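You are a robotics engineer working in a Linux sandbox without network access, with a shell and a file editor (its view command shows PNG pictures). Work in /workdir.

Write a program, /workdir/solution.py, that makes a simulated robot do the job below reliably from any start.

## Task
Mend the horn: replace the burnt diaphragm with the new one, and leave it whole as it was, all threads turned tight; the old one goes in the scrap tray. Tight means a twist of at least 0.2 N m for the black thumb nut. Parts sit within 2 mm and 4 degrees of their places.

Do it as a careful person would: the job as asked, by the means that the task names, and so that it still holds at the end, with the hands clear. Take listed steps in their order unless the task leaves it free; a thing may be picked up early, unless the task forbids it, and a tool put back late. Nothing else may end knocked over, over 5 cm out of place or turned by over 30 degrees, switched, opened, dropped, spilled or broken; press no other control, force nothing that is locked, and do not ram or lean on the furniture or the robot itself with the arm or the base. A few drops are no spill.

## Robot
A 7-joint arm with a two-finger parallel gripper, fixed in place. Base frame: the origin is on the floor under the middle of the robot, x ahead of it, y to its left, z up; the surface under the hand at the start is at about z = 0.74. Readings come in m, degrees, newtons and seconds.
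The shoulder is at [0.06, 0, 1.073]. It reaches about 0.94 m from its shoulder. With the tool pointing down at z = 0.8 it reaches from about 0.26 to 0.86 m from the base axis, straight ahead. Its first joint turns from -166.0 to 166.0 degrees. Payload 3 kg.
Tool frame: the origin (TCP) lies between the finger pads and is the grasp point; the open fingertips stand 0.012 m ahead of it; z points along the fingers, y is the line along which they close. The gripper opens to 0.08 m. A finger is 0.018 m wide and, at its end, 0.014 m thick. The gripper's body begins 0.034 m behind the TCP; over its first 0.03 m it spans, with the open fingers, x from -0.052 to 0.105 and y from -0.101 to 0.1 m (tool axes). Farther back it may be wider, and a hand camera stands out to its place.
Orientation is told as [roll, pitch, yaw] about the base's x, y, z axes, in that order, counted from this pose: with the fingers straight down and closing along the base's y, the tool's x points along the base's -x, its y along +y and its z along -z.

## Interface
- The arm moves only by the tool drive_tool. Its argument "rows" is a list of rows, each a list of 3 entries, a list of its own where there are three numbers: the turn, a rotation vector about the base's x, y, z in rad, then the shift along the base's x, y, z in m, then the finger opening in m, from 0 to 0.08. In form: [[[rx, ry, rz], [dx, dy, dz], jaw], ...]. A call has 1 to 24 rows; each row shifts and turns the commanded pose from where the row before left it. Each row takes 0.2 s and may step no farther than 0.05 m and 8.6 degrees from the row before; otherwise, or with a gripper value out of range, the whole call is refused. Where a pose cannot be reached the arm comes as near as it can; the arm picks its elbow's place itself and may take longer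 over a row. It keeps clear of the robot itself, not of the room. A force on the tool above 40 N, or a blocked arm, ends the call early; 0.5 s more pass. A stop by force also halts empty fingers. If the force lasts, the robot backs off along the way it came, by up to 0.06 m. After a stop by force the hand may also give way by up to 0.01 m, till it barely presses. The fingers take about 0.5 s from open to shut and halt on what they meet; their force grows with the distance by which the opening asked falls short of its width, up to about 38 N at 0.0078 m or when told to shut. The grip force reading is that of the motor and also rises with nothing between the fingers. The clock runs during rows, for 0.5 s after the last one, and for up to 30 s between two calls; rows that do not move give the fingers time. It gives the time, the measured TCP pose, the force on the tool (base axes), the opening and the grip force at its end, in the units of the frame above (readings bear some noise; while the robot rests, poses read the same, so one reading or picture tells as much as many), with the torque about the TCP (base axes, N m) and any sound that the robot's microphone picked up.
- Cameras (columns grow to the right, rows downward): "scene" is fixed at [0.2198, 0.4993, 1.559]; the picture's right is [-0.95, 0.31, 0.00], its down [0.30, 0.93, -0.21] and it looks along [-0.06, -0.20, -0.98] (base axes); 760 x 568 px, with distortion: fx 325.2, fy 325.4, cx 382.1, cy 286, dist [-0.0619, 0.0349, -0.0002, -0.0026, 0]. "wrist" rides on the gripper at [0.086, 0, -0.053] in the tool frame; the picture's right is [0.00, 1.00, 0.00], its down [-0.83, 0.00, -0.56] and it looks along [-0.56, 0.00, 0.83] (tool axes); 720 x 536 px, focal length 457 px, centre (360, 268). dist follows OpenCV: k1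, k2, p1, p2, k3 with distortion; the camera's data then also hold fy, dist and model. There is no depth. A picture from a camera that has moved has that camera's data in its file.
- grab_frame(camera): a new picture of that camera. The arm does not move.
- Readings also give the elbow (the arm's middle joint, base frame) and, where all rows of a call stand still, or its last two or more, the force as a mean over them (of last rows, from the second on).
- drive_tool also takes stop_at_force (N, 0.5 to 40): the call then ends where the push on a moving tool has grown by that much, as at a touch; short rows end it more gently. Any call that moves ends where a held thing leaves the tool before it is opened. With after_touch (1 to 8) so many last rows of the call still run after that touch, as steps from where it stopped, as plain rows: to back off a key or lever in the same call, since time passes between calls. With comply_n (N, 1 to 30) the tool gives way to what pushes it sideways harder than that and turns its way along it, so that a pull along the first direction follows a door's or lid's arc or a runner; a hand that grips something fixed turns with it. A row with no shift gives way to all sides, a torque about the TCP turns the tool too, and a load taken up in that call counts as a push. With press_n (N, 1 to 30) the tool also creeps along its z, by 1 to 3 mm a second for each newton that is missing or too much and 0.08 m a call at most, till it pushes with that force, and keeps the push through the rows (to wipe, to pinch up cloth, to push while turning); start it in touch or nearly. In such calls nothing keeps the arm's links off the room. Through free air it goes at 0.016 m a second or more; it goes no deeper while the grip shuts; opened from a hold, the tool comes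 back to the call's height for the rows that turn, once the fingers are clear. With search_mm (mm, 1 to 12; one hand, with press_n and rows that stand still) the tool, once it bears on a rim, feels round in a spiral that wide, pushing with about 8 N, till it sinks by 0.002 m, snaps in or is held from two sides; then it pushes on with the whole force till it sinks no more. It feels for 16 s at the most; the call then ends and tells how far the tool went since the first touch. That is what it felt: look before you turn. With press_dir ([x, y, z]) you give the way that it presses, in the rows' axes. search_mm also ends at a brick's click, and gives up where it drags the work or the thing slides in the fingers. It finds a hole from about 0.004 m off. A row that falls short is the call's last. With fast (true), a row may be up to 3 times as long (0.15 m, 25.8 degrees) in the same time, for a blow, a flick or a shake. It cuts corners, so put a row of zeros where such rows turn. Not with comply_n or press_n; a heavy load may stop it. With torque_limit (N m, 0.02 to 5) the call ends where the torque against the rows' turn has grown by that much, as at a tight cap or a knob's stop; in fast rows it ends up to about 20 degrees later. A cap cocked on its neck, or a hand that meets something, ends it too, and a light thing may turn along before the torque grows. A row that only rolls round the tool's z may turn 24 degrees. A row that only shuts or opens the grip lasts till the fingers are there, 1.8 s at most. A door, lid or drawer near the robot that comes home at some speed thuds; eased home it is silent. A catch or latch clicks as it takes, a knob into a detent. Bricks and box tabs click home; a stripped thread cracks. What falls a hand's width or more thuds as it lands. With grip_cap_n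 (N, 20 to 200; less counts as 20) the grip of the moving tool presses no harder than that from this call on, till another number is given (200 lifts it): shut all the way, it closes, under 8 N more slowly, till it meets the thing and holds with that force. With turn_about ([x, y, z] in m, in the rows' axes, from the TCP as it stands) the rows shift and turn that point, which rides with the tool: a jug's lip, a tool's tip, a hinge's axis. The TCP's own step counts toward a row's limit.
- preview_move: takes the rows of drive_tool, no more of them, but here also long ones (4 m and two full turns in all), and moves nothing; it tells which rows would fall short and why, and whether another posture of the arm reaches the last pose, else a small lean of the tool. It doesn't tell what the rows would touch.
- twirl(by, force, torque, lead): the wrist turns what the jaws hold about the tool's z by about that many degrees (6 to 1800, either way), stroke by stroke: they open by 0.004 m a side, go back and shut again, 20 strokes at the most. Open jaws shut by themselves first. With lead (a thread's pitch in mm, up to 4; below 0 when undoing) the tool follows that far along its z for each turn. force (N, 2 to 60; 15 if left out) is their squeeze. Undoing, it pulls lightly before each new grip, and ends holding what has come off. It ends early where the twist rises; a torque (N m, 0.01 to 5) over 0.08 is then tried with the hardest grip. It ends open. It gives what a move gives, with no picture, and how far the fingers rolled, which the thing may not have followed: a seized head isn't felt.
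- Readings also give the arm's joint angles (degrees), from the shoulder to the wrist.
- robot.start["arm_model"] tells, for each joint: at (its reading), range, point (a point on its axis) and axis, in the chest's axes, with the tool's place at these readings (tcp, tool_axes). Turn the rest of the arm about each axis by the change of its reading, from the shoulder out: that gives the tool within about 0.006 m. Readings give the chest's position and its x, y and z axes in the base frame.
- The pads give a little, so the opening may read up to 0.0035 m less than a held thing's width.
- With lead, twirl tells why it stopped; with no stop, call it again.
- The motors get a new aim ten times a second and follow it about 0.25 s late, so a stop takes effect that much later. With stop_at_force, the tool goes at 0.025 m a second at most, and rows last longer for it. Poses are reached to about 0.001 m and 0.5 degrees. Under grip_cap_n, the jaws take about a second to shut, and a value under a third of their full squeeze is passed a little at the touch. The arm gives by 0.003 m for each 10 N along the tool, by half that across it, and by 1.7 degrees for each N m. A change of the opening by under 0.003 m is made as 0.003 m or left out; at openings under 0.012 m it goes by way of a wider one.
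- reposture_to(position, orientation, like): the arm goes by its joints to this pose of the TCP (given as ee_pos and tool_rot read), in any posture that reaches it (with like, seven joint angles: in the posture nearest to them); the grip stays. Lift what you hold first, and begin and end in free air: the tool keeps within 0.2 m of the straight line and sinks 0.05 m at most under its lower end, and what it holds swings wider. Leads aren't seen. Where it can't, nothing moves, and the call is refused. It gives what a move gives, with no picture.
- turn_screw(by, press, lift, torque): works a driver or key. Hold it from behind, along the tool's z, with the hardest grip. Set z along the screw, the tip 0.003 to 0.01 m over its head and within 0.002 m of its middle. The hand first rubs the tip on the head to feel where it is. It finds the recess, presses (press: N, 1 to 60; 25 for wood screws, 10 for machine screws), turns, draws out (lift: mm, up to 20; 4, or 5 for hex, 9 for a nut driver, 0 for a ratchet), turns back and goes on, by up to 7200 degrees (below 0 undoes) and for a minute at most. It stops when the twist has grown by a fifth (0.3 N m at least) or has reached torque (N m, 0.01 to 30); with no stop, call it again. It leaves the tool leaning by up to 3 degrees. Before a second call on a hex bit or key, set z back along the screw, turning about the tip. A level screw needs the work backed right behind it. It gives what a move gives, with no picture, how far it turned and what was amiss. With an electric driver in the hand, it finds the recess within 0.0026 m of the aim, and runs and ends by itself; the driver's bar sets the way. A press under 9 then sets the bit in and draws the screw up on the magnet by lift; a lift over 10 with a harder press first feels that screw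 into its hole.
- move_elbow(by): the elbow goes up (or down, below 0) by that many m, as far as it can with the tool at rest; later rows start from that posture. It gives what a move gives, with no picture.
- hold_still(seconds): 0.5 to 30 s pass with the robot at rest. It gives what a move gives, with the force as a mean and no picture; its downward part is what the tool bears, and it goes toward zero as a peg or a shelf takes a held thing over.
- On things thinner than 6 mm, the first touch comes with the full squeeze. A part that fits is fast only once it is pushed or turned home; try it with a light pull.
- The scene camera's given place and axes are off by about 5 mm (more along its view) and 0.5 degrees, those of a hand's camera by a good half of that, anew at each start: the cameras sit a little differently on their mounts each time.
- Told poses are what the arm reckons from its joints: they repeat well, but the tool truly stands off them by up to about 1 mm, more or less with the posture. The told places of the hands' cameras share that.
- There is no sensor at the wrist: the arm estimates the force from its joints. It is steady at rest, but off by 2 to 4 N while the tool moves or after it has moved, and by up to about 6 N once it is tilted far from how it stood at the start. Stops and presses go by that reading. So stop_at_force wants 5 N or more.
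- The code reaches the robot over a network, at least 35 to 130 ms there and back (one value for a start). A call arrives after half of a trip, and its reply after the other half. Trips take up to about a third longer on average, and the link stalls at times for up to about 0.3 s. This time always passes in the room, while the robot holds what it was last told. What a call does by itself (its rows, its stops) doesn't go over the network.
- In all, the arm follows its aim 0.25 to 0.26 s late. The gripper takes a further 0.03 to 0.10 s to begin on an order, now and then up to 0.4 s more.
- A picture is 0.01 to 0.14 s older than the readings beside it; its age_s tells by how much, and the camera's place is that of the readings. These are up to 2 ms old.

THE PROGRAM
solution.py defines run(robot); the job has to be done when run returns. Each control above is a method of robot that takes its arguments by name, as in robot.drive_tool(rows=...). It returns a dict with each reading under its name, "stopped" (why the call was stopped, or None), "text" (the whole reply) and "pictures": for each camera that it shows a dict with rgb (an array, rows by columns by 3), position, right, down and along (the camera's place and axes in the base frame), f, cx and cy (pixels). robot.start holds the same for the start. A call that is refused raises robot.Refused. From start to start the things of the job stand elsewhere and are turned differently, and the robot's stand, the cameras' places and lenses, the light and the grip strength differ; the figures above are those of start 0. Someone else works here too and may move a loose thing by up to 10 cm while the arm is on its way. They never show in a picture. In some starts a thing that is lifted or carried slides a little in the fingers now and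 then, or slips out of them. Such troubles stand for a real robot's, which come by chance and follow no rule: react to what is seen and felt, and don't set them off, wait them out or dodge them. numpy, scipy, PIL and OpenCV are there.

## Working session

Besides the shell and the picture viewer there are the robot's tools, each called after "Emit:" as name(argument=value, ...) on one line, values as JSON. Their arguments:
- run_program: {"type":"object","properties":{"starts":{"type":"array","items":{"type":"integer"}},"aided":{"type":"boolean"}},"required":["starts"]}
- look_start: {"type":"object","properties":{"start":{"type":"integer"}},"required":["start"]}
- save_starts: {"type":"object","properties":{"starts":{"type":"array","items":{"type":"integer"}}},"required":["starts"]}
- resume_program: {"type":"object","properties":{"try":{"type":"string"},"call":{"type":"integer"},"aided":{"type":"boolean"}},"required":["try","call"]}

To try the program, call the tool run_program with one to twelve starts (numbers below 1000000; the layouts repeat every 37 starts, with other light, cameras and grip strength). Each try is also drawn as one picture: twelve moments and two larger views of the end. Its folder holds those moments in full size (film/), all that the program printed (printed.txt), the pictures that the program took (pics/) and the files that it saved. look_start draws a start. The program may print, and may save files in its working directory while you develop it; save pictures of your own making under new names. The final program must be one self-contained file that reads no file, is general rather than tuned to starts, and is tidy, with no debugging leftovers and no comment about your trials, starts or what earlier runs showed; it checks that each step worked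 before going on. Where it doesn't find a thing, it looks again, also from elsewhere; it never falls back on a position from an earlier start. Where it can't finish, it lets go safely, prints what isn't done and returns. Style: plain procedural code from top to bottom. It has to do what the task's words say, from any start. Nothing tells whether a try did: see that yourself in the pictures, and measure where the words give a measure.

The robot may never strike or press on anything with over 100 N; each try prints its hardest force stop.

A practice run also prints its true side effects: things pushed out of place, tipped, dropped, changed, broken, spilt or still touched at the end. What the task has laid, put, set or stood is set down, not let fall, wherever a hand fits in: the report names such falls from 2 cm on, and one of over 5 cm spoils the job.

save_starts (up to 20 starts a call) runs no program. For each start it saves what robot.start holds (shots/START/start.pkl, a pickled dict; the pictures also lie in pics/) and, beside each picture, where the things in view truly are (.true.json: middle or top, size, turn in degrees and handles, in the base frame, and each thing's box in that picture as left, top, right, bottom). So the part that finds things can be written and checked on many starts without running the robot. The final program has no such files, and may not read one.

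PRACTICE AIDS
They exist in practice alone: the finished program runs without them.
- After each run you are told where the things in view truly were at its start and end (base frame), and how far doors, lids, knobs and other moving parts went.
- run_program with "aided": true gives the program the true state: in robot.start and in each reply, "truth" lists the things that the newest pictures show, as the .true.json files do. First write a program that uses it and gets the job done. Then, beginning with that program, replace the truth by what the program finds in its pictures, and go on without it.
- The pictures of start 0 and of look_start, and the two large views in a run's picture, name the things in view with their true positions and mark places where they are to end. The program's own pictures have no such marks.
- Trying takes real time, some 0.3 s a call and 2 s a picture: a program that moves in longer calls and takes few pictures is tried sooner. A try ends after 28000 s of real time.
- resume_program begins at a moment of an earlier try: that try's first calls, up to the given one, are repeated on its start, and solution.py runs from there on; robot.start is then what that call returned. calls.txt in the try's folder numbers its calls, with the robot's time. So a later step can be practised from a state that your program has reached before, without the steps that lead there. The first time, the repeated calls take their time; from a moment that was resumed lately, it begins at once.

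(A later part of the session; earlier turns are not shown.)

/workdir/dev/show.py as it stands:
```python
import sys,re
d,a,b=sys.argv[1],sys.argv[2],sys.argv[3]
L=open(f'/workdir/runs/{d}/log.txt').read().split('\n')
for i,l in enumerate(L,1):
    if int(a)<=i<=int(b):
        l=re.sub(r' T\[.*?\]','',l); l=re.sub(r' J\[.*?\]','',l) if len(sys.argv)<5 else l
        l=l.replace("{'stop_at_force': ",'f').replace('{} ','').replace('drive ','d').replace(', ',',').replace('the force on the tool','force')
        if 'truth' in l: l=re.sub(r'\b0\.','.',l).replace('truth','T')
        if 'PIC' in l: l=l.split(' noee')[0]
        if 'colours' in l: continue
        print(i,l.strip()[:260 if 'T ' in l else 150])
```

```bash
cd /workdir && python3 dev/show.py 017_start13 96 140; python3 dev/show.py 017_start13 190 333 | grep -v "see thumb nut 0.[0-2]\| d[0-9]* t"
```

```text
96 d21 t128.3 p[0.5319,0.4968,0.8758] r[0.2,0.1,-178.1] F[0.5,-0.8,0.4] w0.0253 g38
97 d2 t129.3 p[0.5316,0.4968,0.8781] r[0.2,0.1,-178.2] F[0.3,-0.5,-0.1] w0.0253 g38
98 pull 2.3
99 off after 13
100 d4 f15} t130.6 p[0.5325,0.4964,0.8901] r[0.2,0.1,-178.2] F[0.2,-0.3,-1.0] w0.0253 g38
101 set down thumb nut [0.1695,0.5405,0.7404] 10 4.699e-18
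102 d3 t132.0 p[0.5316,0.4965,0.9257] r[0.2,0.0,-178.2] F[1.1,0.2,-1.5] w0.0253 g38
103 d15 t135.6 p[0.1697,0.5404,0.9257] r[0.0,0.0,88.5] F[0.9,-0.4,-0.8] w0.0000 g28 stopped in row 15: the held thing left the tool; the commanded pose is
104 TROUBLE the thumb nut slipped out of the fingers
105 d2 t136.5 p[0.1698,0.5404,0.9257] r[0.0,0.0,88.5] F[0.9,-0.4,-0.8] w0.0000 g28
106 d4 t137.9 p[0.1552,0.4688,1.0001] r[0.2,10.0,78.6] F[0.9,-0.8,-0.1] w0.0000 g28
107 PIC 10
108 T horn[.486,.496,.801] y31 t0; diap[.695,.527,.749] y41 t0; cove[.486,.496,.854] y31 t0; nut[.463,.535,.862] y31 t0; nut[.464,.456,.862] y31 t0; nut[.161,.537,.748] y160 t0; tray[.28,.65,.752] y0 t0;
109 see thumb nut 0.1968 100 [0.1686,0.5402,0.7404] False
110 see thumb nut 0.839 100 [0.1604,0.5372,0.7404] False
111 see thumb nut 0.2534 100 [0.0064,0.4381,0.7404] False
112 see thumb nut 0.2472 90 [0.2284,0.6091,0.7443] False
113 see thumb nut 0.2065 101 [0.3353,0.6144,0.7443] False
114 see thumb nut 0.234 101 [0.1021,0.7114,0.7404] False
115 see thumb nut 0.1001 101 [0.3136,0.676,0.7444] False
116 pick thumb nut [0.1604,0.5372,0.7404] 10 0
117 d4 t139.4 p[0.1599,0.5376,0.926] r[-0.2,0.2,89.3] F[0.9,-0.5,-0.6] w0.0401 g0
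118 d5 t140.9 p[0.161,0.5366,0.8049] r[0.1,-0.3,89.2] F[0.8,-1.1,-0.4] w0.0401 g0
119 PIC 11
120 T horn[.486,.496,.801] y31 t0; diap[.695,.527,.749] y41 t0; cove[.486,.496,.854] y31 t0; nut[.463,.535,.862] y31 t0; nut[.464,.456,.862] y31 t0; nut[.161,.537,.748] y160 t0; tray[.28,.65,.752] y0 t0;
121 see thumb nut 0.6348 100 [0.1605,0.5372,0.7405] False
122 d2 t142.0 p[0.1607,0.5378,0.7726] r[0.2,0.2,89.8] F[-0.3,0.0,0.1] w0.0401 g0
123 d2 t142.9 p[0.1604,0.5373,0.7727] r[-0.2,0.0,89.3] F[0.5,-0.2,0.0] w0.0401 g0
124 d5 f8} t144.5 p[0.1605,0.5371,0.7555] r[-0.2,0.0,89.3] F[1.4,0.2,0.5] w0.0401 g0
125 d2 t145.4 p[0.1606,0.5371,0.7557] r[-0.2,0.0,89.3] F[1.3,0.1,0.5] w0.0401 g0
126 d3 t146.8 p[0.1597,0.5377,0.7563] r[-0.2,0.0,89.3] F[1.1,-0.1,1.5] w0.0247 g38
127 d4 f15} t148.1 p[0.16,0.5377,0.7672] r[-0.2,0.0,89.3] F[1.2,-0.3,-0.1] w0.0247 g38
128 set down thumb nut [0.1695,0.5405,0.7404] 10 0
129 d3 t149.5 p[0.1699,0.5409,0.8067] r[-0.1,0.2,88.8] F[0.8,-0.7,-0.6] w0.0247 g38
130 PIC 12
131 T horn[.486,.496,.801] y31 t0; diap[.695,.527,.749] y41 t0; cove[.486,.496,.854] y31 t0; nut[.463,.535,.862] y31 t0; nut[.464,.456,.862] y31 t0; nut[.17,.54,.799] y159 t1; tray[.28,.65,.752] y0 t0;
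132 held thumb nut 0.5934 61 [0.3954,0.1198,15.15] [-0.3421,-0.6516,-57.2911] -0.001338
133 d2 t150.5 p[0.1696,0.5404,0.7803] r[-0.5,-0.6,88.3] F[1.3,-0.7,-0.3] w0.0247 g38
134 d9 f6} t152.8 p[0.1699,0.5411,0.7558] r[-0.5,-0.6,88.3] F[0.0,-1.6,0.9] w0.0247 g37 stopped in row 9: force changed by as much as was asked; the comma
135 touch True [0.446,0.2947,0.2475]
136 d2 t154.0 p[0.1693,0.5401,0.756] r[-0.5,-0.6,88.3] F[0.2,-1.0,-0.1] w0.0357 g0
137 d3 t155.1 p[0.1695,0.5405,0.8056] r[-0.5,-0.6,88.3] F[0.8,-0.2,-0.2] w0.0357 g0
138 PIC 13
139 T horn[.486,.496,.801] y31 t0; diap[.695,.527,.749] y41 t0; cove[.486,.496,.854] y31 t0; nut[.463,.535,.862] y31 t0; nut[.464,.456,.862] y31 t0; nut[.171,.541,.748] y159 t0; tray[.28,.65,.752] y0 t0;
140 see thumb nut 0.6415 100 [0.1712,0.541,0.7404] False
190 pull 1.9
191 off after 13
192 d4 f15} t249.7 p[0.4625,0.5359,0.8907] r[-0.2,0.0,-171.8] F[1.0,-0.1,-0.7] w0.0245 g39
193 set down thumb nut [0.1695,0.4405,0.7404] 10 1.328e-18
196 TROUBLE the thumb nut slipped out of the fingers
199 PIC 15
201 see thumb nut 0.8578 101 [0.1711,0.5413,0.7404] True
202 see thumb nut 0.4031 101 [0.0631,0.5846,0.7405] False
208 PIC 16
210 see thumb nut 0.4234 90 [0.177,0.5366,0.7405] True
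217 PIC 17
219 see thumb nut 0.3506 101 [0.6872,0.5169,0.7403] False
220 see thumb nut 0.4794 101 [0.1747,0.537,0.7404] True
223 see thumb nut 0.4281 101 [0.5795,0.3611,0.7404] False
224 see thumb nut 0.3725 101 [0.5969,0.3625,0.7404] False
226 PIC 18
228 see thumb nut 0.5001 101 [0.0624,0.5903,0.7404] False
229 see thumb nut 0.7686 101 [0.1717,0.5413,0.7404] True
231 see thumb nut 0.4613 101 [0.5492,0.4678,0.7404] False
234 pick thumb nut [0.0624,0.5903,0.7404] 10 0
237 elbow t270.2 p[0.0629,0.5907,0.8064] r[0.2,0.0,99.6] F[0.6,0.0,-0.8] w0.0401 g0
238 PIC 19
240 see thumb nut 0.4267 99 [0.0579,0.595,0.7404] False
244 PIC 20
245 see thumb nut 0.527 100 [0.0577,0.5893,0.7404] False
246 see thumb nut 0.7311 100 [0.0575,0.5933,0.7404] False
247 see thumb nut 0.4884 101 [0.1677,0.5386,0.7404] True
252 pick thumb nut [0.0575,0.5933,0.7404] 10 0
255 PIC 21
256 see thumb nut 0.4593 99 [0.058,0.5925,0.7402] False
257 see thumb nut 0.4151 100 [0.0578,0.5947,0.7404] False
259 d5 f8} t278.4 p[0.0574,0.5935,0.7559] r[0.2,0.0,100.4] F[1.6,-1.6,3.2] w0.0399 g0
262 d4 f15} t282.3 p[0.058,0.5914,0.7666] r[-0.2,-0.1,99.8] F[1.6,-0.8,-1.4] w0.0245 g38
263 set down thumb nut [0.1695,0.4405,0.7404] 10 -0.2
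267 PIC 22
268 T horn[.486,.496,.801] y31 t0; diap[.695,.527,.749] y41 t0; cove[.486,.496,.854] y31 t0; nut[.169,.442,.798] y-54 t180; nut[.463,.456,.862] y31 t0; nut[.171,.541,.748] y159 t0; tray[.28,.652,.752] y-1 t0;
269 held thumb nut 0.2407 62 [-0.1331,1.3121,16.0151] [-0.6884,-0.0086,-57.2916] 0.0007042
271 d9 f6} t291.6 p[0.1692,0.4398,0.7557] r[-0.2,-0.1,86.4] F[1.3,-0.8,-0.2] w0.0245 g37 stopped in row 9: force changed by as much as was asked; the comm
272 touch True [-0.2778,-0.4158,-0.5406]
275 PIC 23
276 see thumb nut 0.4424 99 [0.169,0.4395,0.7402] False
277 see thumb nut 0.419 99 [0.1693,0.4417,0.7404] False
278 TROUBLE the thumb nut is not where it was set down
280 pick thumb nut [0.1692,0.4401,0.7404] 10 0
282 PIC 24
283 see thumb nut 0.391 100 [0.1691,0.4396,0.7403] False
284 see thumb nut 0.4216 99 [0.1694,0.4419,0.7404] False
287 PIC 25
288 see thumb nut 0.7594 100 [0.1688,0.4406,0.7404] False
289 pick thumb nut [0.1688,0.4406,0.7404] 10 0
292 elbow t303.3 p[0.1701,0.4407,0.8047] r[0.0,0.0,86.0] F[0.8,0.7,-0.5] w0.0395 g0
293 PIC 26
294 see thumb nut 0.3992 100 [0.1691,0.4395,0.7402] False
295 see thumb nut 0.4408 99 [0.1693,0.4416,0.7405] False
298 PIC 27
299 see thumb nut 0.7758 100 [0.1688,0.4406,0.7403] False
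300 pick thumb nut [0.1688,0.4406,0.7403] 10 0
303 elbow t310.0 p[0.1686,0.4402,0.8047] r[0.2,-0.3,86.4] F[1.3,-0.5,-0.2] w0.0395 g0
304 PIC 28
305 see thumb nut 0.4776 100 [0.1691,0.4394,0.7401] False
306 see thumb nut 0.4325 99 [0.1694,0.4415,0.7405] False
312 d5 f8} t316.4 p[0.1697,0.4396,0.7549] r[-0.1,0.2,86.2] F[0.4,-0.6,-0.7] w0.0395 g0
318 d4 f15} t323.1 p[0.1688,0.4392,0.7675] r[0.0,0.0,86.1] F[1.4,-0.2,-1.0] w0.0245 g38
319 set down thumb nut [0.1695,0.4405,0.7404] 10 0
321 elbow t325.3 p[0.1691,0.4403,0.8051] r[0.0,0.0,86.2] F[1.3,0.3,-0.8] w0.0245 g38
322 PIC 29
323 T horn[.486,.496,.801] y31 t0; diap[.695,.527,.749] y41 t0; cove[.486,.496,.854] y31 t0; nut[.169,.443,.798] y-52 t180; nut[.463,.456,.862] y31 t0; nut[.171,.541,.748] y159 t0; tray[.28,.652,.752] y-1 t0;
324 held thumb nut 0.2932 62 [-0.571,-1.4885,15.3729] [-0.5053,0.0743,-57.2935] 0.0006678
326 d9 f6} t328.6 p[0.1699,0.4397,0.7553] r[0.0,0.0,85.6] F[1.5,-0.4,0.3] w0.0245 g38 stopped in row 9: force changed by as much as was asked; the command
327 touch True [0.4246,-0.4607,-0.2543]
330 PIC 30
331 T horn[.486,.496,.801] y31 t0; diap[.695,.527,.749] y41 t0; cove[.486,.496,.854] y31 t0; nut[.17,.443,.748] y-53 t180; nut[.463,.456,.862] y31 t0; nut[.171,.541,.748] y159 t0; tray[.28,.652,.752] y-1 t0;
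332 see thumb nut 0.4442 100 [0.1699,0.4404,0.7402] False
333 see thumb nut 0.4584 99 [0.1702,0.4427,0.7404] False
```

```bash
cd /workdir && python3 dev/show.py 017_start13 193 198; python3 dev/show.py 017_start13 658 712 | grep -v "see thumb nut 0.[0-2]"; echo; python3 dev/show.py 017_start28 335 400 | grep -v "see new diaphragm 0.[0-2]"
```

```text
193 set down thumb nut [0.1695,0.4405,0.7404] 10 1.328e-18
194 d3 t251.1 p[0.4621,0.5357,0.925] r[-0.2,0.0,-171.8] F[1.3,-0.3,-0.4] w0.0245 g38
195 d15 t253.7 p[0.2392,0.4821,0.9249] r[-0.2,0.0,114.7] F[0.2,-0.9,-0.4] w0.0000 g29 stopped in row 11: the held thing left the tool; the commanded pose 
196 TROUBLE the thumb nut slipped out of the fingers
197 d2 t254.6 p[0.2393,0.4821,0.925] r[-0.2,0.0,114.9] F[0.4,-0.7,-0.2] w0.0000 g29
198 d8 t256.8 p[0.214,0.4138,1.0012] r[-0.2,10.1,69.5] F[2.4,0.0,0.6] w0.0000 g29
658 d4 f15} t728.0 p[0.1705,0.4422,0.7673] r[-0.3,0.2,86.3] F[1.2,-0.4,-0.3] w0.0245 g38
659 d7 t730.0 p[0.1699,0.4422,0.926] r[-0.3,0.1,86.3] F[1.1,0.7,1.0] w0.0245 g38
660 d15 t733.5 p[0.4637,0.5369,0.9255] r[0.0,-0.3,-172.2] F[1.0,0.5,0.4] w0.0245 g38
661 d2 t734.4 p[0.4631,0.5367,0.9188] r[0.3,0.2,-171.7] F[1.3,0.3,0.5] w0.0245 g38
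662 PIC 56
663 T horn[.486,.496,.801] y30 t0; diap[.487,.496,.841] y51 t0; cove[.486,.496,.854] y31 t0; nut[.462,.536,.911] y50 t179; nut[.143,.613,.748] y119 t0; nut[.532,.496,.862] y-130 t0; burn[.281,.653,.753] y167 t0; tray[.28,.652,.752] y-1 t0;
664 held thumb nut 0.4837 61 [-0.1377,-0.056,15.375] [-0.5088,-0.3206,-57.2926] -0.0004087
665 horn 0.7054 484 [0.0268,0.1558,-0.1029]
666 d3 t735.7 p[0.463,0.5363,0.8825] r[-0.4,-0.1,-172.2] F[0.6,-0.5,-0.5] w0.0245 g38
667 d3 f6} t737.1 p[0.4636,0.5366,0.8781] r[-0.4,-0.1,-172.2] F[0.8,-0.3,-0.2] w0.0245 g38 stopped in row 3: force changed by as much as was asked; the co
668 first touch [0.3759,0.1124,2.325]
669 d24 {'press_n': 8,'search_mm': 4} t743.8 p[0.4641,0.5349,0.8694] r[-0.5,0.3,-171.7] F[1.0,0.0,0.2] w0.0245 g38 stopped in row 24: it sank and bears ag
670 searched [0.8759,-1.5876,-6.375]
671 d10 t746.3 p[0.4628,0.535,0.8691] r[-0.3,0.1,7.9] F[-2.7,0.2,3.1] w0.0245 g38
672 d2 t747.3 p[0.4628,0.5349,0.8695] r[-0.3,0.2,7.9] F[-1.7,1.6,-1.6] w0.0245 g38
673 pull 0.4
674 d21 t752.9 p[0.4632,0.5352,0.8692] r[-0.3,0.3,8.0] F[-2.4,0.9,0.3] w0.0245 g38
675 d21 t758.6 p[0.4629,0.5352,0.8687] r[-0.3,0.4,8.1] F[-2.8,-0.2,0.2] w0.0245 g38
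676 d21 t764.4 p[0.4624,0.5354,0.8679] r[-0.3,0.4,8.1] F[-3.2,-0.8,-0.3] w0.0247 g38
677 d21 t770.0 p[0.4619,0.5351,0.8674] r[-0.5,0.3,8.0] F[-5.7,-2.1,1.5] w0.0251 g38
678 d21 t775.2 p[0.463,0.5348,0.8671] r[-0.4,0.1,8.0] F[-2.8,0.1,0.2] w0.0251 g38
679 d21 t780.8 p[0.4619,0.535,0.8666] r[-0.6,0.4,8.1] F[-4.9,-3.6,1.6] w0.0251 g38
680 d21 t786.2 p[0.4608,0.5345,0.8666] r[-0.7,0.5,8.2] F[-7.2,-4.6,4.3] w0.0249 g38
681 d21 t791.9 p[0.4593,0.5343,0.8663] r[-0.5,0.6,8.4] F[-9.1,-4.8,5.8] w0.0245 g38
682 d21 t797.1 p[0.4647,0.5349,0.8655] r[-0.5,0.2,8.2] F[1.2,-0.9,0.7] w0.0000 g30
683 TROUBLE the nut could not be turned: None
684 d3 t798.2 p[0.4646,0.5349,0.9247] r[-0.6,0.1,8.4] F[0.7,-1.2,-0.2] w0.0000 g30
685 d24 t803.6 p[0.4615,0.5377,0.925] r[0.2,0.0,-172.0] F[0.8,-0.5,0.5] w0.0401 g0
686 d1 t804.3 p[0.4618,0.5376,0.9248] r[0.2,0.0,-172.1] F[0.8,-0.5,0.4] w0.0401 g0
687 d2 t805.3 p[0.4635,0.5362,0.9196] r[-0.2,0.2,-171.6] F[1.5,-0.6,0.1] w0.0401 g0
688 PIC 57
689 T horn[.517,.48,.801] y28 t0; diap[.517,.48,.841] y49 t0; cove[.517,.48,.854] y29 t0; nut[.496,.521,.862] y-158 t180; nut[.143,.613,.748] y119 t0; nut[.563,.478,.862] y-132 t0; burn[.281,.653,.753] y167 t0; tray[.28,.652,.752] y-1 t0;
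690 horn 0.04323 536 [-0.8899,-0.3932,-0.0854]
691 d2 t806.3 p[0.4633,0.5362,0.9251] r[-0.2,0.2,-171.6] F[1.2,-0.6,-0.4] w0.0401 g0
692 d20 t810.9 p[0.4099,0.4081,1.0445] r[-0.1,-0.4,49.1] F[1.1,-0.2,-0.6] w0.0401 g0
693 PIC 58
694 T horn[.517,.48,.801] y28 t0; diap[.517,.48,.841] y49 t0; cove[.517,.48,.854] y29 t0; nut[.496,.521,.862] y-158 t180; nut[.143,.613,.748] y119 t0; nut[.563,.478,.862] y-132 t0; burn[.281,.653,.753] y167 t0; tray[.28,.652,.752] y-1 t0;
695 TROUBLE the horn had to be looked for again
696 d2 t812.0 p[0.4099,0.4082,1.0444] r[-0.1,-0.3,49.2] F[1.1,-0.2,-0.6] w0.0401 g0
697 d20 t816.6 p[0.4943,0.5202,0.9249] r[0.3,0.0,-175.2] F[1.0,-0.6,0.4] w0.0401 g0
698 d2 t817.5 p[0.4948,0.521,0.9197] r[-0.2,0.2,-174.7] F[1.2,-0.3,0.5] w0.0401 g0
699 PIC 59
700 T horn[.517,.48,.801] y28 t0; diap[.517,.48,.841] y49 t0; cove[.517,.48,.854] y29 t0; nut[.496,.521,.862] y-158 t180; nut[.143,.613,.748] y119 t0; nut[.563,.478,.862] y-132 t0; burn[.281,.653,.753] y167 t0; tray[.28,.652,.752] y-1 t0;
701 horn 0.6706 531 [0.4748,0.1777,-0.3375]
702 d2 t818.6 p[0.4955,0.5213,0.8863] r[0.2,0.1,-174.7] F[1.2,-0.3,0.3] w0.0401 g0
703 d5 f8} t820.1 p[0.4957,0.5207,0.8695] r[0.2,0.1,-174.7] F[0.5,-0.7,0.0] w0.0401 g0
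704 d2 t821.1 p[0.4951,0.5205,0.8696] r[-0.1,-0.3,-175.2] F[1.2,-1.1,0.0] w0.0401 g0
705 d2 t822.0 p[0.4954,0.5209,0.8696] r[0.2,0.1,-174.7] F[1.2,-1.0,0.1] w0.0401 g0
706 d3 t823.4 p[0.4955,0.5208,0.8697] r[0.2,0.1,-174.7] F[1.4,-1.4,0.2] w0.0245 g38
707 twirl 720 t863.3 p[0.4952,0.5203,0.8695] r[0.4,-0.5,4.8] F[0.1,-0.5,0.6] w0.0388 g0
708 twirl 720 t912.1 p[0.4951,0.5199,0.8702] r[0.4,-0.3,5.1] F[0.9,-0.5,-0.4] w0.0388 g0
709 twirl 720 t961.8 p[0.4947,0.5202,0.8701] r[1.1,-0.1,4.4] F[1.0,-0.4,-0.3] w0.0388 g0
710 twirl 720 t1010.5 p[0.4952,0.5199,0.8708] r[1.1,-0.8,4.6] F[1.8,-0.5,0.1] w0.0388 g0
711 TROUBLE a nut does not get tight
712 d3 t1011.6 p[0.495,0.5202,0.9253] r[1.1,-0.9,4.6] F[1.0,-0.8,0.2] w0.0388 g0

335 see burnt diaphragm 0.9773 209 [0.33,0.6016,0.744] False
337 d4 t425.6 p[0.3279,0.6065,0.9254] r[-0.3,10.1,115.7] F[0.0,0.4,-0.3] w0.0679 g0
338 d8 t427.8 p[0.2916,0.5165,1.066] r[0.3,-0.3,65.9] F[0.8,-0.1,1.2] w0.0679 g0
339 PIC 25
340 T horn[.556,.574,.802] y-1 t0; diap[.799,.455,.749] y36 t0; cove[.413,.431,.762] y-30 t0; nut[.525,.39,.748] y35 t0; nut[.305,.482,.748] y59 t0; nut[.589,.385,.748] y23 t0; burn[.33,.601,.753] y25 t0; tray[.33,.6,.752] y0 t0;
341 tray [0.3291,0.6011] [0.106,0.13] 90
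342 == seat the new diaphragm 427.8
343 pick new diaphragm [0.7999,0.4535,0.74] 170 26
344 d20 t433.3 p[0.7997,0.4541,0.926] r[-0.1,26.4,-158.5] F[2.1,0.1,1.3] w0.0759 g0
345 d5 t435.6 p[0.8002,0.4532,0.8038] r[-0.1,26.0,-158.5] F[1.3,0.3,0.7] w0.0759 g0
346 PIC 26
347 T horn[.556,.574,.802] y-1 t0; diap[.799,.455,.749] y36 t0; cove[.413,.431,.762] y-30 t0; nut[.525,.39,.748] y35 t0; nut[.305,.482,.748] y59 t0; nut[.589,.385,.748] y23 t0;
348 see new diaphragm 0.9239 205 [0.7989,0.4549,0.7399] False
350 d2 t436.6 p[0.7935,0.4523,0.7763] r[-0.1,26.0,-158.5] F[0.0,-0.1,0.6] w0.0759 g0
351 d2 t437.6 p[0.7936,0.4523,0.7764] r[-0.1,26.0,-158.5] F[0.0,-0.1,0.7] w0.0759 g0
352 d2 t438.5 p[0.7935,0.4529,0.7769] r[0.2,25.7,-158.3] F[1.2,-0.2,1.7] w0.0759 g0
353 d6 f8} t440.3 p[0.7927,0.4532,0.7569] r[0.2,25.7,-158.3] F[1.2,-0.1,1.1] w0.0759 g0
354 d2 t441.3 p[0.7935,0.4529,0.7558] r[-0.1,26.0,-158.5] F[1.2,-0.2,0.4] w0.0759 g0
355 d3 t442.8 p[0.7936,0.4529,0.7559] r[-0.1,26.1,-158.5] F[1.2,-0.2,0.4] w0.0562 g49
356 d4 f15} t444.2 p[0.7938,0.4534,0.7678] r[-0.1,26.0,-158.5] F[0.9,-0.7,-0.1] w0.0562 g49
357 set down new diaphragm [0.6803,0.4299,0.7401] -80 26.1
358 d7 t446.3 p[0.7942,0.4529,0.9254] r[-0.1,26.1,-158.5] F[1.5,-1.0,0.6] w0.0562 g49
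359 d24 t451.7 p[0.7162,0.4348,0.9259] r[17.1,-2.0,27.0] F[1.2,-1.7,1.0] w0.0562 g49
360 d11 t454.5 p[0.6842,0.4264,0.9258] r[0.2,26.3,-45.1] F[-0.1,-1.2,1.3] w0.0562 g49
361 d5 t456.2 p[0.6847,0.4259,0.8061] r[-0.2,26.2,-45.7] F[0.0,-0.3,1.2] w0.0000 g34 stopped in row 5: the held thing left the tool; the commanded pose is
362 TROUBLE the new diaphragm slipped out of the fingers
363 d4 t457.7 p[0.6848,0.4254,0.9254] r[-0.2,26.2,-45.7] F[-0.6,-0.9,1.4] w0.0000 g34
364 d13 t460.9 p[0.6242,0.3849,0.9995] r[0.0,9.8,34.4] F[0.4,-0.2,0.4] w0.0000 g34
365 PIC 27
366 T horn[.556,.574,.802] y-1 t0; diap[.679,.429,.749] y147 t0; cove[.413,.431,.762] y-30 t0; nut[.525,.39,.748] y35 t0; nut[.305,.482,.748] y59 t0; nut[.589,.385,.748] y23 t0; tray[.33,.6,.752] y0 t0;
367 see new diaphragm 0.9588 217 [0.6787,0.4288,0.7401] False
369 see new diaphragm 0.9585 217 [0.6787,0.4288,0.7401] False
376 pick new diaphragm [0.6787,0.4288,0.7401] 10 0
377 d4 t462.4 p[0.6788,0.4288,0.9247] r[0.0,0.1,44.8] F[0.3,-0.5,1.2] w0.0760 g0
378 d5 t464.0 p[0.6794,0.4288,0.8045] r[-0.1,0.0,44.7] F[-0.2,-1.0,1.5] w0.0760 g0
379 PIC 28
380 T horn[.556,.574,.802] y-1 t0; diap[.739,.383,.749] y151 t0; cove[.413,.431,.762] y-30 t0; nut[.525,.39,.748] y35 t0; nut[.305,.482,.748] y59 t0; nut[.589,.385,.748] y23 t0; tray[.33,.6,.752] y0 t0;
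384 d5 t465.6 p[0.6786,0.4285,0.9254] r[-0.1,0.0,44.7] F[1.1,0.6,1.1] w0.0760 g0
385 d4 t467.0 p[0.6191,0.3877,1.0002] r[0.1,9.8,34.8] F[-0.2,0.8,0.3] w0.0760 g0
386 PIC 29
387 T horn[.556,.574,.802] y-1 t0; diap[.739,.383,.749] y151 t0; cove[.413,.431,.762] y-30 t0; nut[.525,.39,.748] y35 t0; nut[.305,.482,.748] y59 t0; nut[.589,.385,.748] y23 t0; tray[.33,.6,.752] y0 t0;
389 see new diaphragm 0.9651 218 [0.7384,0.3827,0.74] False
396 pick new diaphragm [0.7384,0.3827,0.74] 10 0
397 d5 t468.8 p[0.7383,0.3825,0.9245] r[-0.1,0.5,39.0] F[0.5,-1.1,1.4] w0.0760 g0
398 d5 t470.3 p[0.7389,0.3828,0.8046] r[0.3,-0.2,39.4] F[0.9,-0.5,1.2] w0.0760 g0
399 PIC 30
400 T horn[.556,.574,.802] y-1 t0; diap[.739,.383,.749] y151 t0; cove[.413,.431,.762] y-30 t0; nut[.525,.39,.748] y35 t0; nut[.305,.482,.748] y59 t0; nut[.589,.385,.748] y23 t0;
```

```bash
cd /workdir; ls; ls src dev; wc -l src/*; cat src/build.sh; cat src/1_head.py src/dbg.py src/2_motion.py
```

```text
__pycache__
body.py
dev
lib0.py
mont.py
ortho.py
pics
runs
shots
solution.py
src
start0
tab.py
tab.txt
tab2.py
view
dev:
base.py
common.py
ed.py
eng.py
g1.py
g2.py
moves.py
show.py
t1.py
t2.py
t3.py
t4.py
t5.py
t6.py

src:
1_head.py
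2_motion.py
3_vision.py
4_scene.py
5_parts.py
6_main.py
build.sh
dbg.py
survey_test.py
  121 src/1_head.py
  114 src/2_motion.py
  231 src/3_vision.py
  270 src/4_scene.py
  356 src/5_parts.py
   76 src/6_main.py
    1 src/build.sh
   26 src/dbg.py
   23 src/survey_test.py
 1218 total
cd /workdir/src; cat 1_head.py dbg.py 2_motion.py 3_vision.py 4_scene.py 5_parts.py 6_main.py > ../solution.py; python3 -m py_compile ../solution.py
"""Mend the horn driver.

Undo the three thumb nuts, lift the cover, put the burnt diaphragm in the scrap tray, seat the new
one, put the cover back and turn the nuts tight. Parts are found by fitting their outlines to
pictures. Lengths are in m, angles in rad.
"""
from types import SimpleNamespace

import cv2
import numpy as np
from scipy import ndimage
from scipy.spatial.transform import Rotation

# ---------------------------------------------------------------- the robot and the parts

DEG = np.pi / 180
UP = np.array([0.0, 0.0, 1.0])
DOWN = np.diag([-1.0, 1.0, -1.0])       # tool axes with the fingers straight down
SHOULDER = np.array([0.06, 0.0, 1.073])
CAMERA = np.array([0.086, 0.0, -0.054])  # wrist camera and its line of sight, tool frame
SIGHT = np.array([-0.5633, 0.0, 0.8263])
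WRIST_AXLE, WRIST_RADIUS = np.array([[(0, -0.08, 0), (0, 0.08, 0)]]), 0.052
FINGERTIP = 0.012
NO_LEAN = np.zeros(3)
TRAVEL = 0.185                           # the TCP's height over the bench that clears the horn

# A shape is a list of upright cylinders (x, y, radius, bottom, top, edges that show), measured
# from the middle of the part's underside. Edges: b bottom rim, t top rim, s sides.
STUDS = [(0.046 * np.cos(a), 0.046 * np.sin(a)) for a in np.array([0, 120, 240]) * DEG]
PLATE, COVER_TOP, STUD_TOP, PEG_TOP = 0.092, 0.114, 0.123, 0.136
BODY = [(0, 0, 0.088, 0, 0.0047, "t"), (0, 0, 0.057, 0.05, 0.086, "")]
PLATE_RIM = [(0, 0, 0.0555, 0.086, PLATE, "t")]
BOSS = [(0, 0, 0.0184, PLATE, 0.0981, "bts")]
NUT = [(0, 0, 0.01277, 0.0052, 0.016, "bts"), (0, 0, 0.0028, 0.016, 0.016, "t")]
RING = [(0, 0, 0.029, 0, 0.0113, "bts"), (0, 0, 0.019, 0.012, 0.012, "t")]
COVER = [(0, 0, 0.0558, 0, 0.0214, "bts"), (0, 0, 0.0084, 0.022, 0.0429, "bts")]
HOLES = [(x, y, 0.0037, 0.022, 0.022, "t") for x, y in STUDS]
TRAY_SIZE, TRAY_RIM, TRAY_FLOOR = (0.13, 0.11), 0.025, 0.004
THREAD_PITCH = 0.001

S = SimpleNamespace()                    # what is known of the robot and the bench


class Part(SimpleNamespace):
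    """A loose part; two parts are never the same, however alike."""
    __eq__ = object.__eq__


class Trouble(Exception):
    """A step did not work; it may be tried again."""


def new_part(name, shape, width, height, grip, opening, seat):
    """A loose part; grip is the TCP's height over its underside, seat its place on the horn."""
    return Part(name=name, shape=shape, width=width, height=height, grip=grip,
                           opening=opening, seat=np.array(seat), radius=shape[0][2],
                           pos=None, rot=np.eye(3), spot=None, mounted=True, lost=False)


# ---------------------------------------------------------------- geometry

def turn(vector):
    return Rotation.from_rotvec(vector).as_matrix()


def swing(a, b):
    """The shortest rotation vector that takes the unit vector a to b."""
    axis = np.cross(a, b)
    size = np.linalg.norm(axis)
    return axis * np.arctan2(size, a @ b) / size if size > 1e-9 else np.zeros(3)


def wrap(angle, period=2 * np.pi):
    return (angle + period / 2) % period - period / 2


def heading(angle):
    return np.array([np.cos(angle), np.sin(angle), 0.0])


def azimuth(vector):
    return np.arctan2(vector[1], vector[0])


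def bearing(point):
    return azimuth(point - SHOULDER)


def apart(a, b):
    """The level distance between points."""
    return np.linalg.norm((a - b)[..., :2], axis=-1)


def at_height(point, z):
    return np.array([point[0], point[1], z])


def tool_axes(yaw, lean):
    """The tool, turned about the upright by yaw and then leant by a level rotation vector."""
    return turn(lean) @ turn(yaw * UP) @ DOWN


def pitched(yaw, pitch):
    """The lean about the line along which the fingers close."""
    return pitch * heading(yaw + 90 * DEG)


def wrist_frame(pos, axes):
    """The middle of the arm's wrist for this pose of the tool, and axes with x towards the shoulder."""
    back = pos - 0.207 * axes[:, 2]
    side = np.cross(axes[:, 2], SHOULDER - back)
    side /= np.linalg.norm(side)
    inward = np.cross(side, axes[:, 2])
    return back + 0.088 * inward, np.stack([inward, side, axes[:, 2]], 1)


def spare_reach(pos, axes):
    """How much farther the arm could stretch with the tool in this pose."""
    return 0.719 - np.linalg.norm(wrist_frame(pos, axes)[0] - SHOULDER)


import pickle
LOG=open('log.txt','w')
def note(*a):
    out=[]
    for v in a:
        if isinstance(v,dict) and 'ee_pos' in v:
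            snd=[l for l in v['text'].split('\n') if 'sound' in l or 'heard' in l]
            out.append('t%.1f p%s r%s F%s T%s w%.4f g%.0f J%s %s %s'%(v['time'],v['ee_pos'],v['tool_rot'],v['contact_force'],v['ft_torque'],v['gripper_width'],v['finger_force'],[int(j) for j in v['joint angles']],v['stopped'] or '',snd or ''))
        elif isinstance(v,np.ndarray): out.append(str(np.round(v,4).tolist()))
        elif isinstance(v,float): out.append('%.4g'%v)
        else: out.append(str(v))
    line=' '.join(out); LOG.write(line+'\n'); LOG.flush()
    if not line.startswith((' ','==','calib','survey','off after','mounted','twirl','nut down')): print(line[:200])
def hook(robot):
    grab=robot.grab_frame; cnt=[0]; last={}; PICS=[]
    def g(camera):
        r=grab(camera=camera); cnt[0]+=1
        note("    PIC",cnt[0],'ee' if 'ee_pos' in r else 'noee',r.get('ee_pos'),'w',S.width,'held',S.held and S.held.name)
        T=[t for t in r.get('truth',[]) if 'centre' in t and t['name'] in ('horn driver','driver cover','black thumb nut','diaphragm','burnt diaphragm','scrap tray')]
        if T: note('      truth',' '.join('%s%s y%d t%d;'%(t['name'].split()[-1 if 'horn' not in t['name'] and 'burnt' not in t['name'] else 0][:4],t['centre'],t['yaw'],t['tilt']) for t in T))
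        PICS.append(dict(ee=(r.get('ee_pos',S.reading['ee_pos']),r.get('tool_rot',S.reading['tool_rot'])),cam=S.camera,width=S.width,held=S.held and (S.held.name,S.held_pos,S.held_rot),truth=T,horn=(getattr(S,'horn_pos',None),getattr(S,'horn_rot',None)),mounted=[p.mounted for p in S.parts],pos=[p.pos for p in S.parts],bench=S.bench))
        pickle.dump(PICS,open('pics.pkl','wb'))
        return r
    class W:
        def __getattr__(s,k): return g if k=='grab_frame' else getattr(robot,k)
    S.robot=W()
# ---------------------------------------------------------------- moving

def take_reading(reading):
    S.reading = reading
    S.pos, S.width = np.array(reading["ee_pos"]), reading["gripper_width"]
    S.axes = Rotation.from_euler("xyz", reading["tool_rot"], degrees=True).as_matrix() @ DOWN
    S.lean = swing(-UP, S.axes[:, 2])
    rough_yaw = bearing(S.pos) - reading["joint angles"][6] * DEG
    S.yaw = rough_yaw + wrap(azimuth(-turn(-S.lean) @ S.axes[:, 0]) - rough_yaw)
    if S.held is not None and S.width < 0.4 * S.held.width:
        part, S.held = S.held, None
        part.pos, part.lost = at_height(S.pos, S.bench), True
        raise Trouble(f"the {part.name} slipped out of the fingers")
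    return reading


def row(rotation=(0, 0, 0), shift=(0, 0, 0), jaw=None):
    return [[float(v) for v in rotation], [float(v) for v in shift], float(S.jaw if jaw is None else jaw)]


def drive(rows, **options):
    """Run rows; returns why they were stopped, or None."""
    for first in range(0, len(rows), 24):
        batch = rows[first:first + 24]
        reading = S.robot.drive_tool(rows=batch, **options)
        note("   drive", len(batch), options, reading)
        S.jaw = batch[-1][2]
        take_reading(reading)
        if reading["stopped"]:
            return reading["stopped"]
    return None


def path_to(pos, yaw, lean, step):
    """Rows from the present pose to another; they swing round the robot, not across it."""
    start, end = S.pos - SHOULDER, pos - SHOULDER
    sweep = wrap(azimuth(end) - azimuth(start))
    radii = np.hypot(*start[:2]), np.hypot(*end[:2])
    length = np.linalg.norm([sweep * max(radii), radii[1] - radii[0], end[2] - start[2]])
    angle = np.hypot(yaw - S.yaw, np.linalg.norm(lean - S.lean))
    count = int(max(length / step, angle / (7.5 * DEG))) + 1
    poses = [(np.interp(t, (0, 1), radii) * heading(azimuth(start) + t * sweep)
              + t * (end[2] - start[2]) * UP,
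              tool_axes(S.yaw + t * (yaw - S.yaw), S.lean + t * (lean - S.lean)))
             for t in np.linspace(0, 1, count + 1)]
    return [row(Rotation.from_matrix(b[1] @ a[1].T).as_rotvec(), b[0] - a[0]) for a, b in zip(poses, poses[1:])]


def move(pos, yaw=None, lean=None, jaw=None):
    """A move through free air."""
    yaw, lean = S.yaw if yaw is None else yaw, S.lean if lean is None else lean
    S.jaw = S.jaw if jaw is None else jaw
    stopped = drive(path_to(pos, yaw, lean, 0.04 if S.held is None else 0.03) + [row()])
    if np.linalg.norm(S.pos - pos) > 0.006:
        raise Trouble(f"the arm fell short: {stopped}")


def line_up(pos, yaw, lean):
    """A move that is corrected until the measured pose agrees."""
    move(pos, yaw, lean)
    for _ in range(4):
        if apart(S.pos, pos) < 0.0004 and np.hypot(yaw - S.yaw, np.linalg.norm(lean - S.lean)) < 0.5 * DEG:
            break
        move(S.pos + 0.6 * (pos - S.pos), S.yaw + 0.6 * (yaw - S.yaw), S.lean + 0.6 * (lean - S.lean))


def feel_to(pos, force=6):
    """A slow straight move that ends at a touch; tells whether it did."""
    count = int(np.linalg.norm(pos - S.pos) / 0.004) + 1
    return bool(drive([row(shift=(pos - S.pos) / count)] * count, stop_at_force=force))


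def set_jaw(opening):
    drive([row(jaw=opening)] * 2)


def raise_elbow():
    """Turning the wrist lets the elbow drift sideways; bring it back up."""
    if abs(S.reading["joint angles"][2]) > 25:
        take_reading(S.robot.move_elbow(by=0.3))
        note("   elbow", S.reading)


def lean_to_reach(pos):
    """The least outward lean with which the tool reaches pos."""
    for angle in np.arange(0, 40, 0.25) * DEG:
        lean = pitched(bearing(pos), -angle)
        if spare_reach(pos, tool_axes(0, lean)) > 0.008:
            break
    return lean


def travel(pos, yaw, lean=NO_LEAN, jaw=None):
    """Go to a pose by way of a height that clears the horn."""
    if apart(S.pos, pos) > 0.02 or abs(yaw - S.yaw) > 20 * DEG:
        level = S.bench + TRAVEL
        if S.pos[2] < level - 0.005:
            move(at_height(S.pos, level))
        if pos[2] < level - 0.005:
            move(at_height(pos, level), yaw, lean, jaw)
    move(pos, yaw, lean, jaw)


def look_at(point, distance, yaw, pitch=0.0):
    """A wrist picture with point in its middle, or as near to that as the arm reaches."""
    lean = pitched(yaw, pitch)
    axes = tool_axes(yaw, lean)
    pos = point - axes @ (CAMERA + distance * SIGHT)
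    while spare_reach(pos, axes) < 0.015 and apart(pos, SHOULDER) > 0.3:
        pos = pos - 0.005 * heading(bearing(pos))
    travel(pos, yaw, lean)
    return wrist_view()
```

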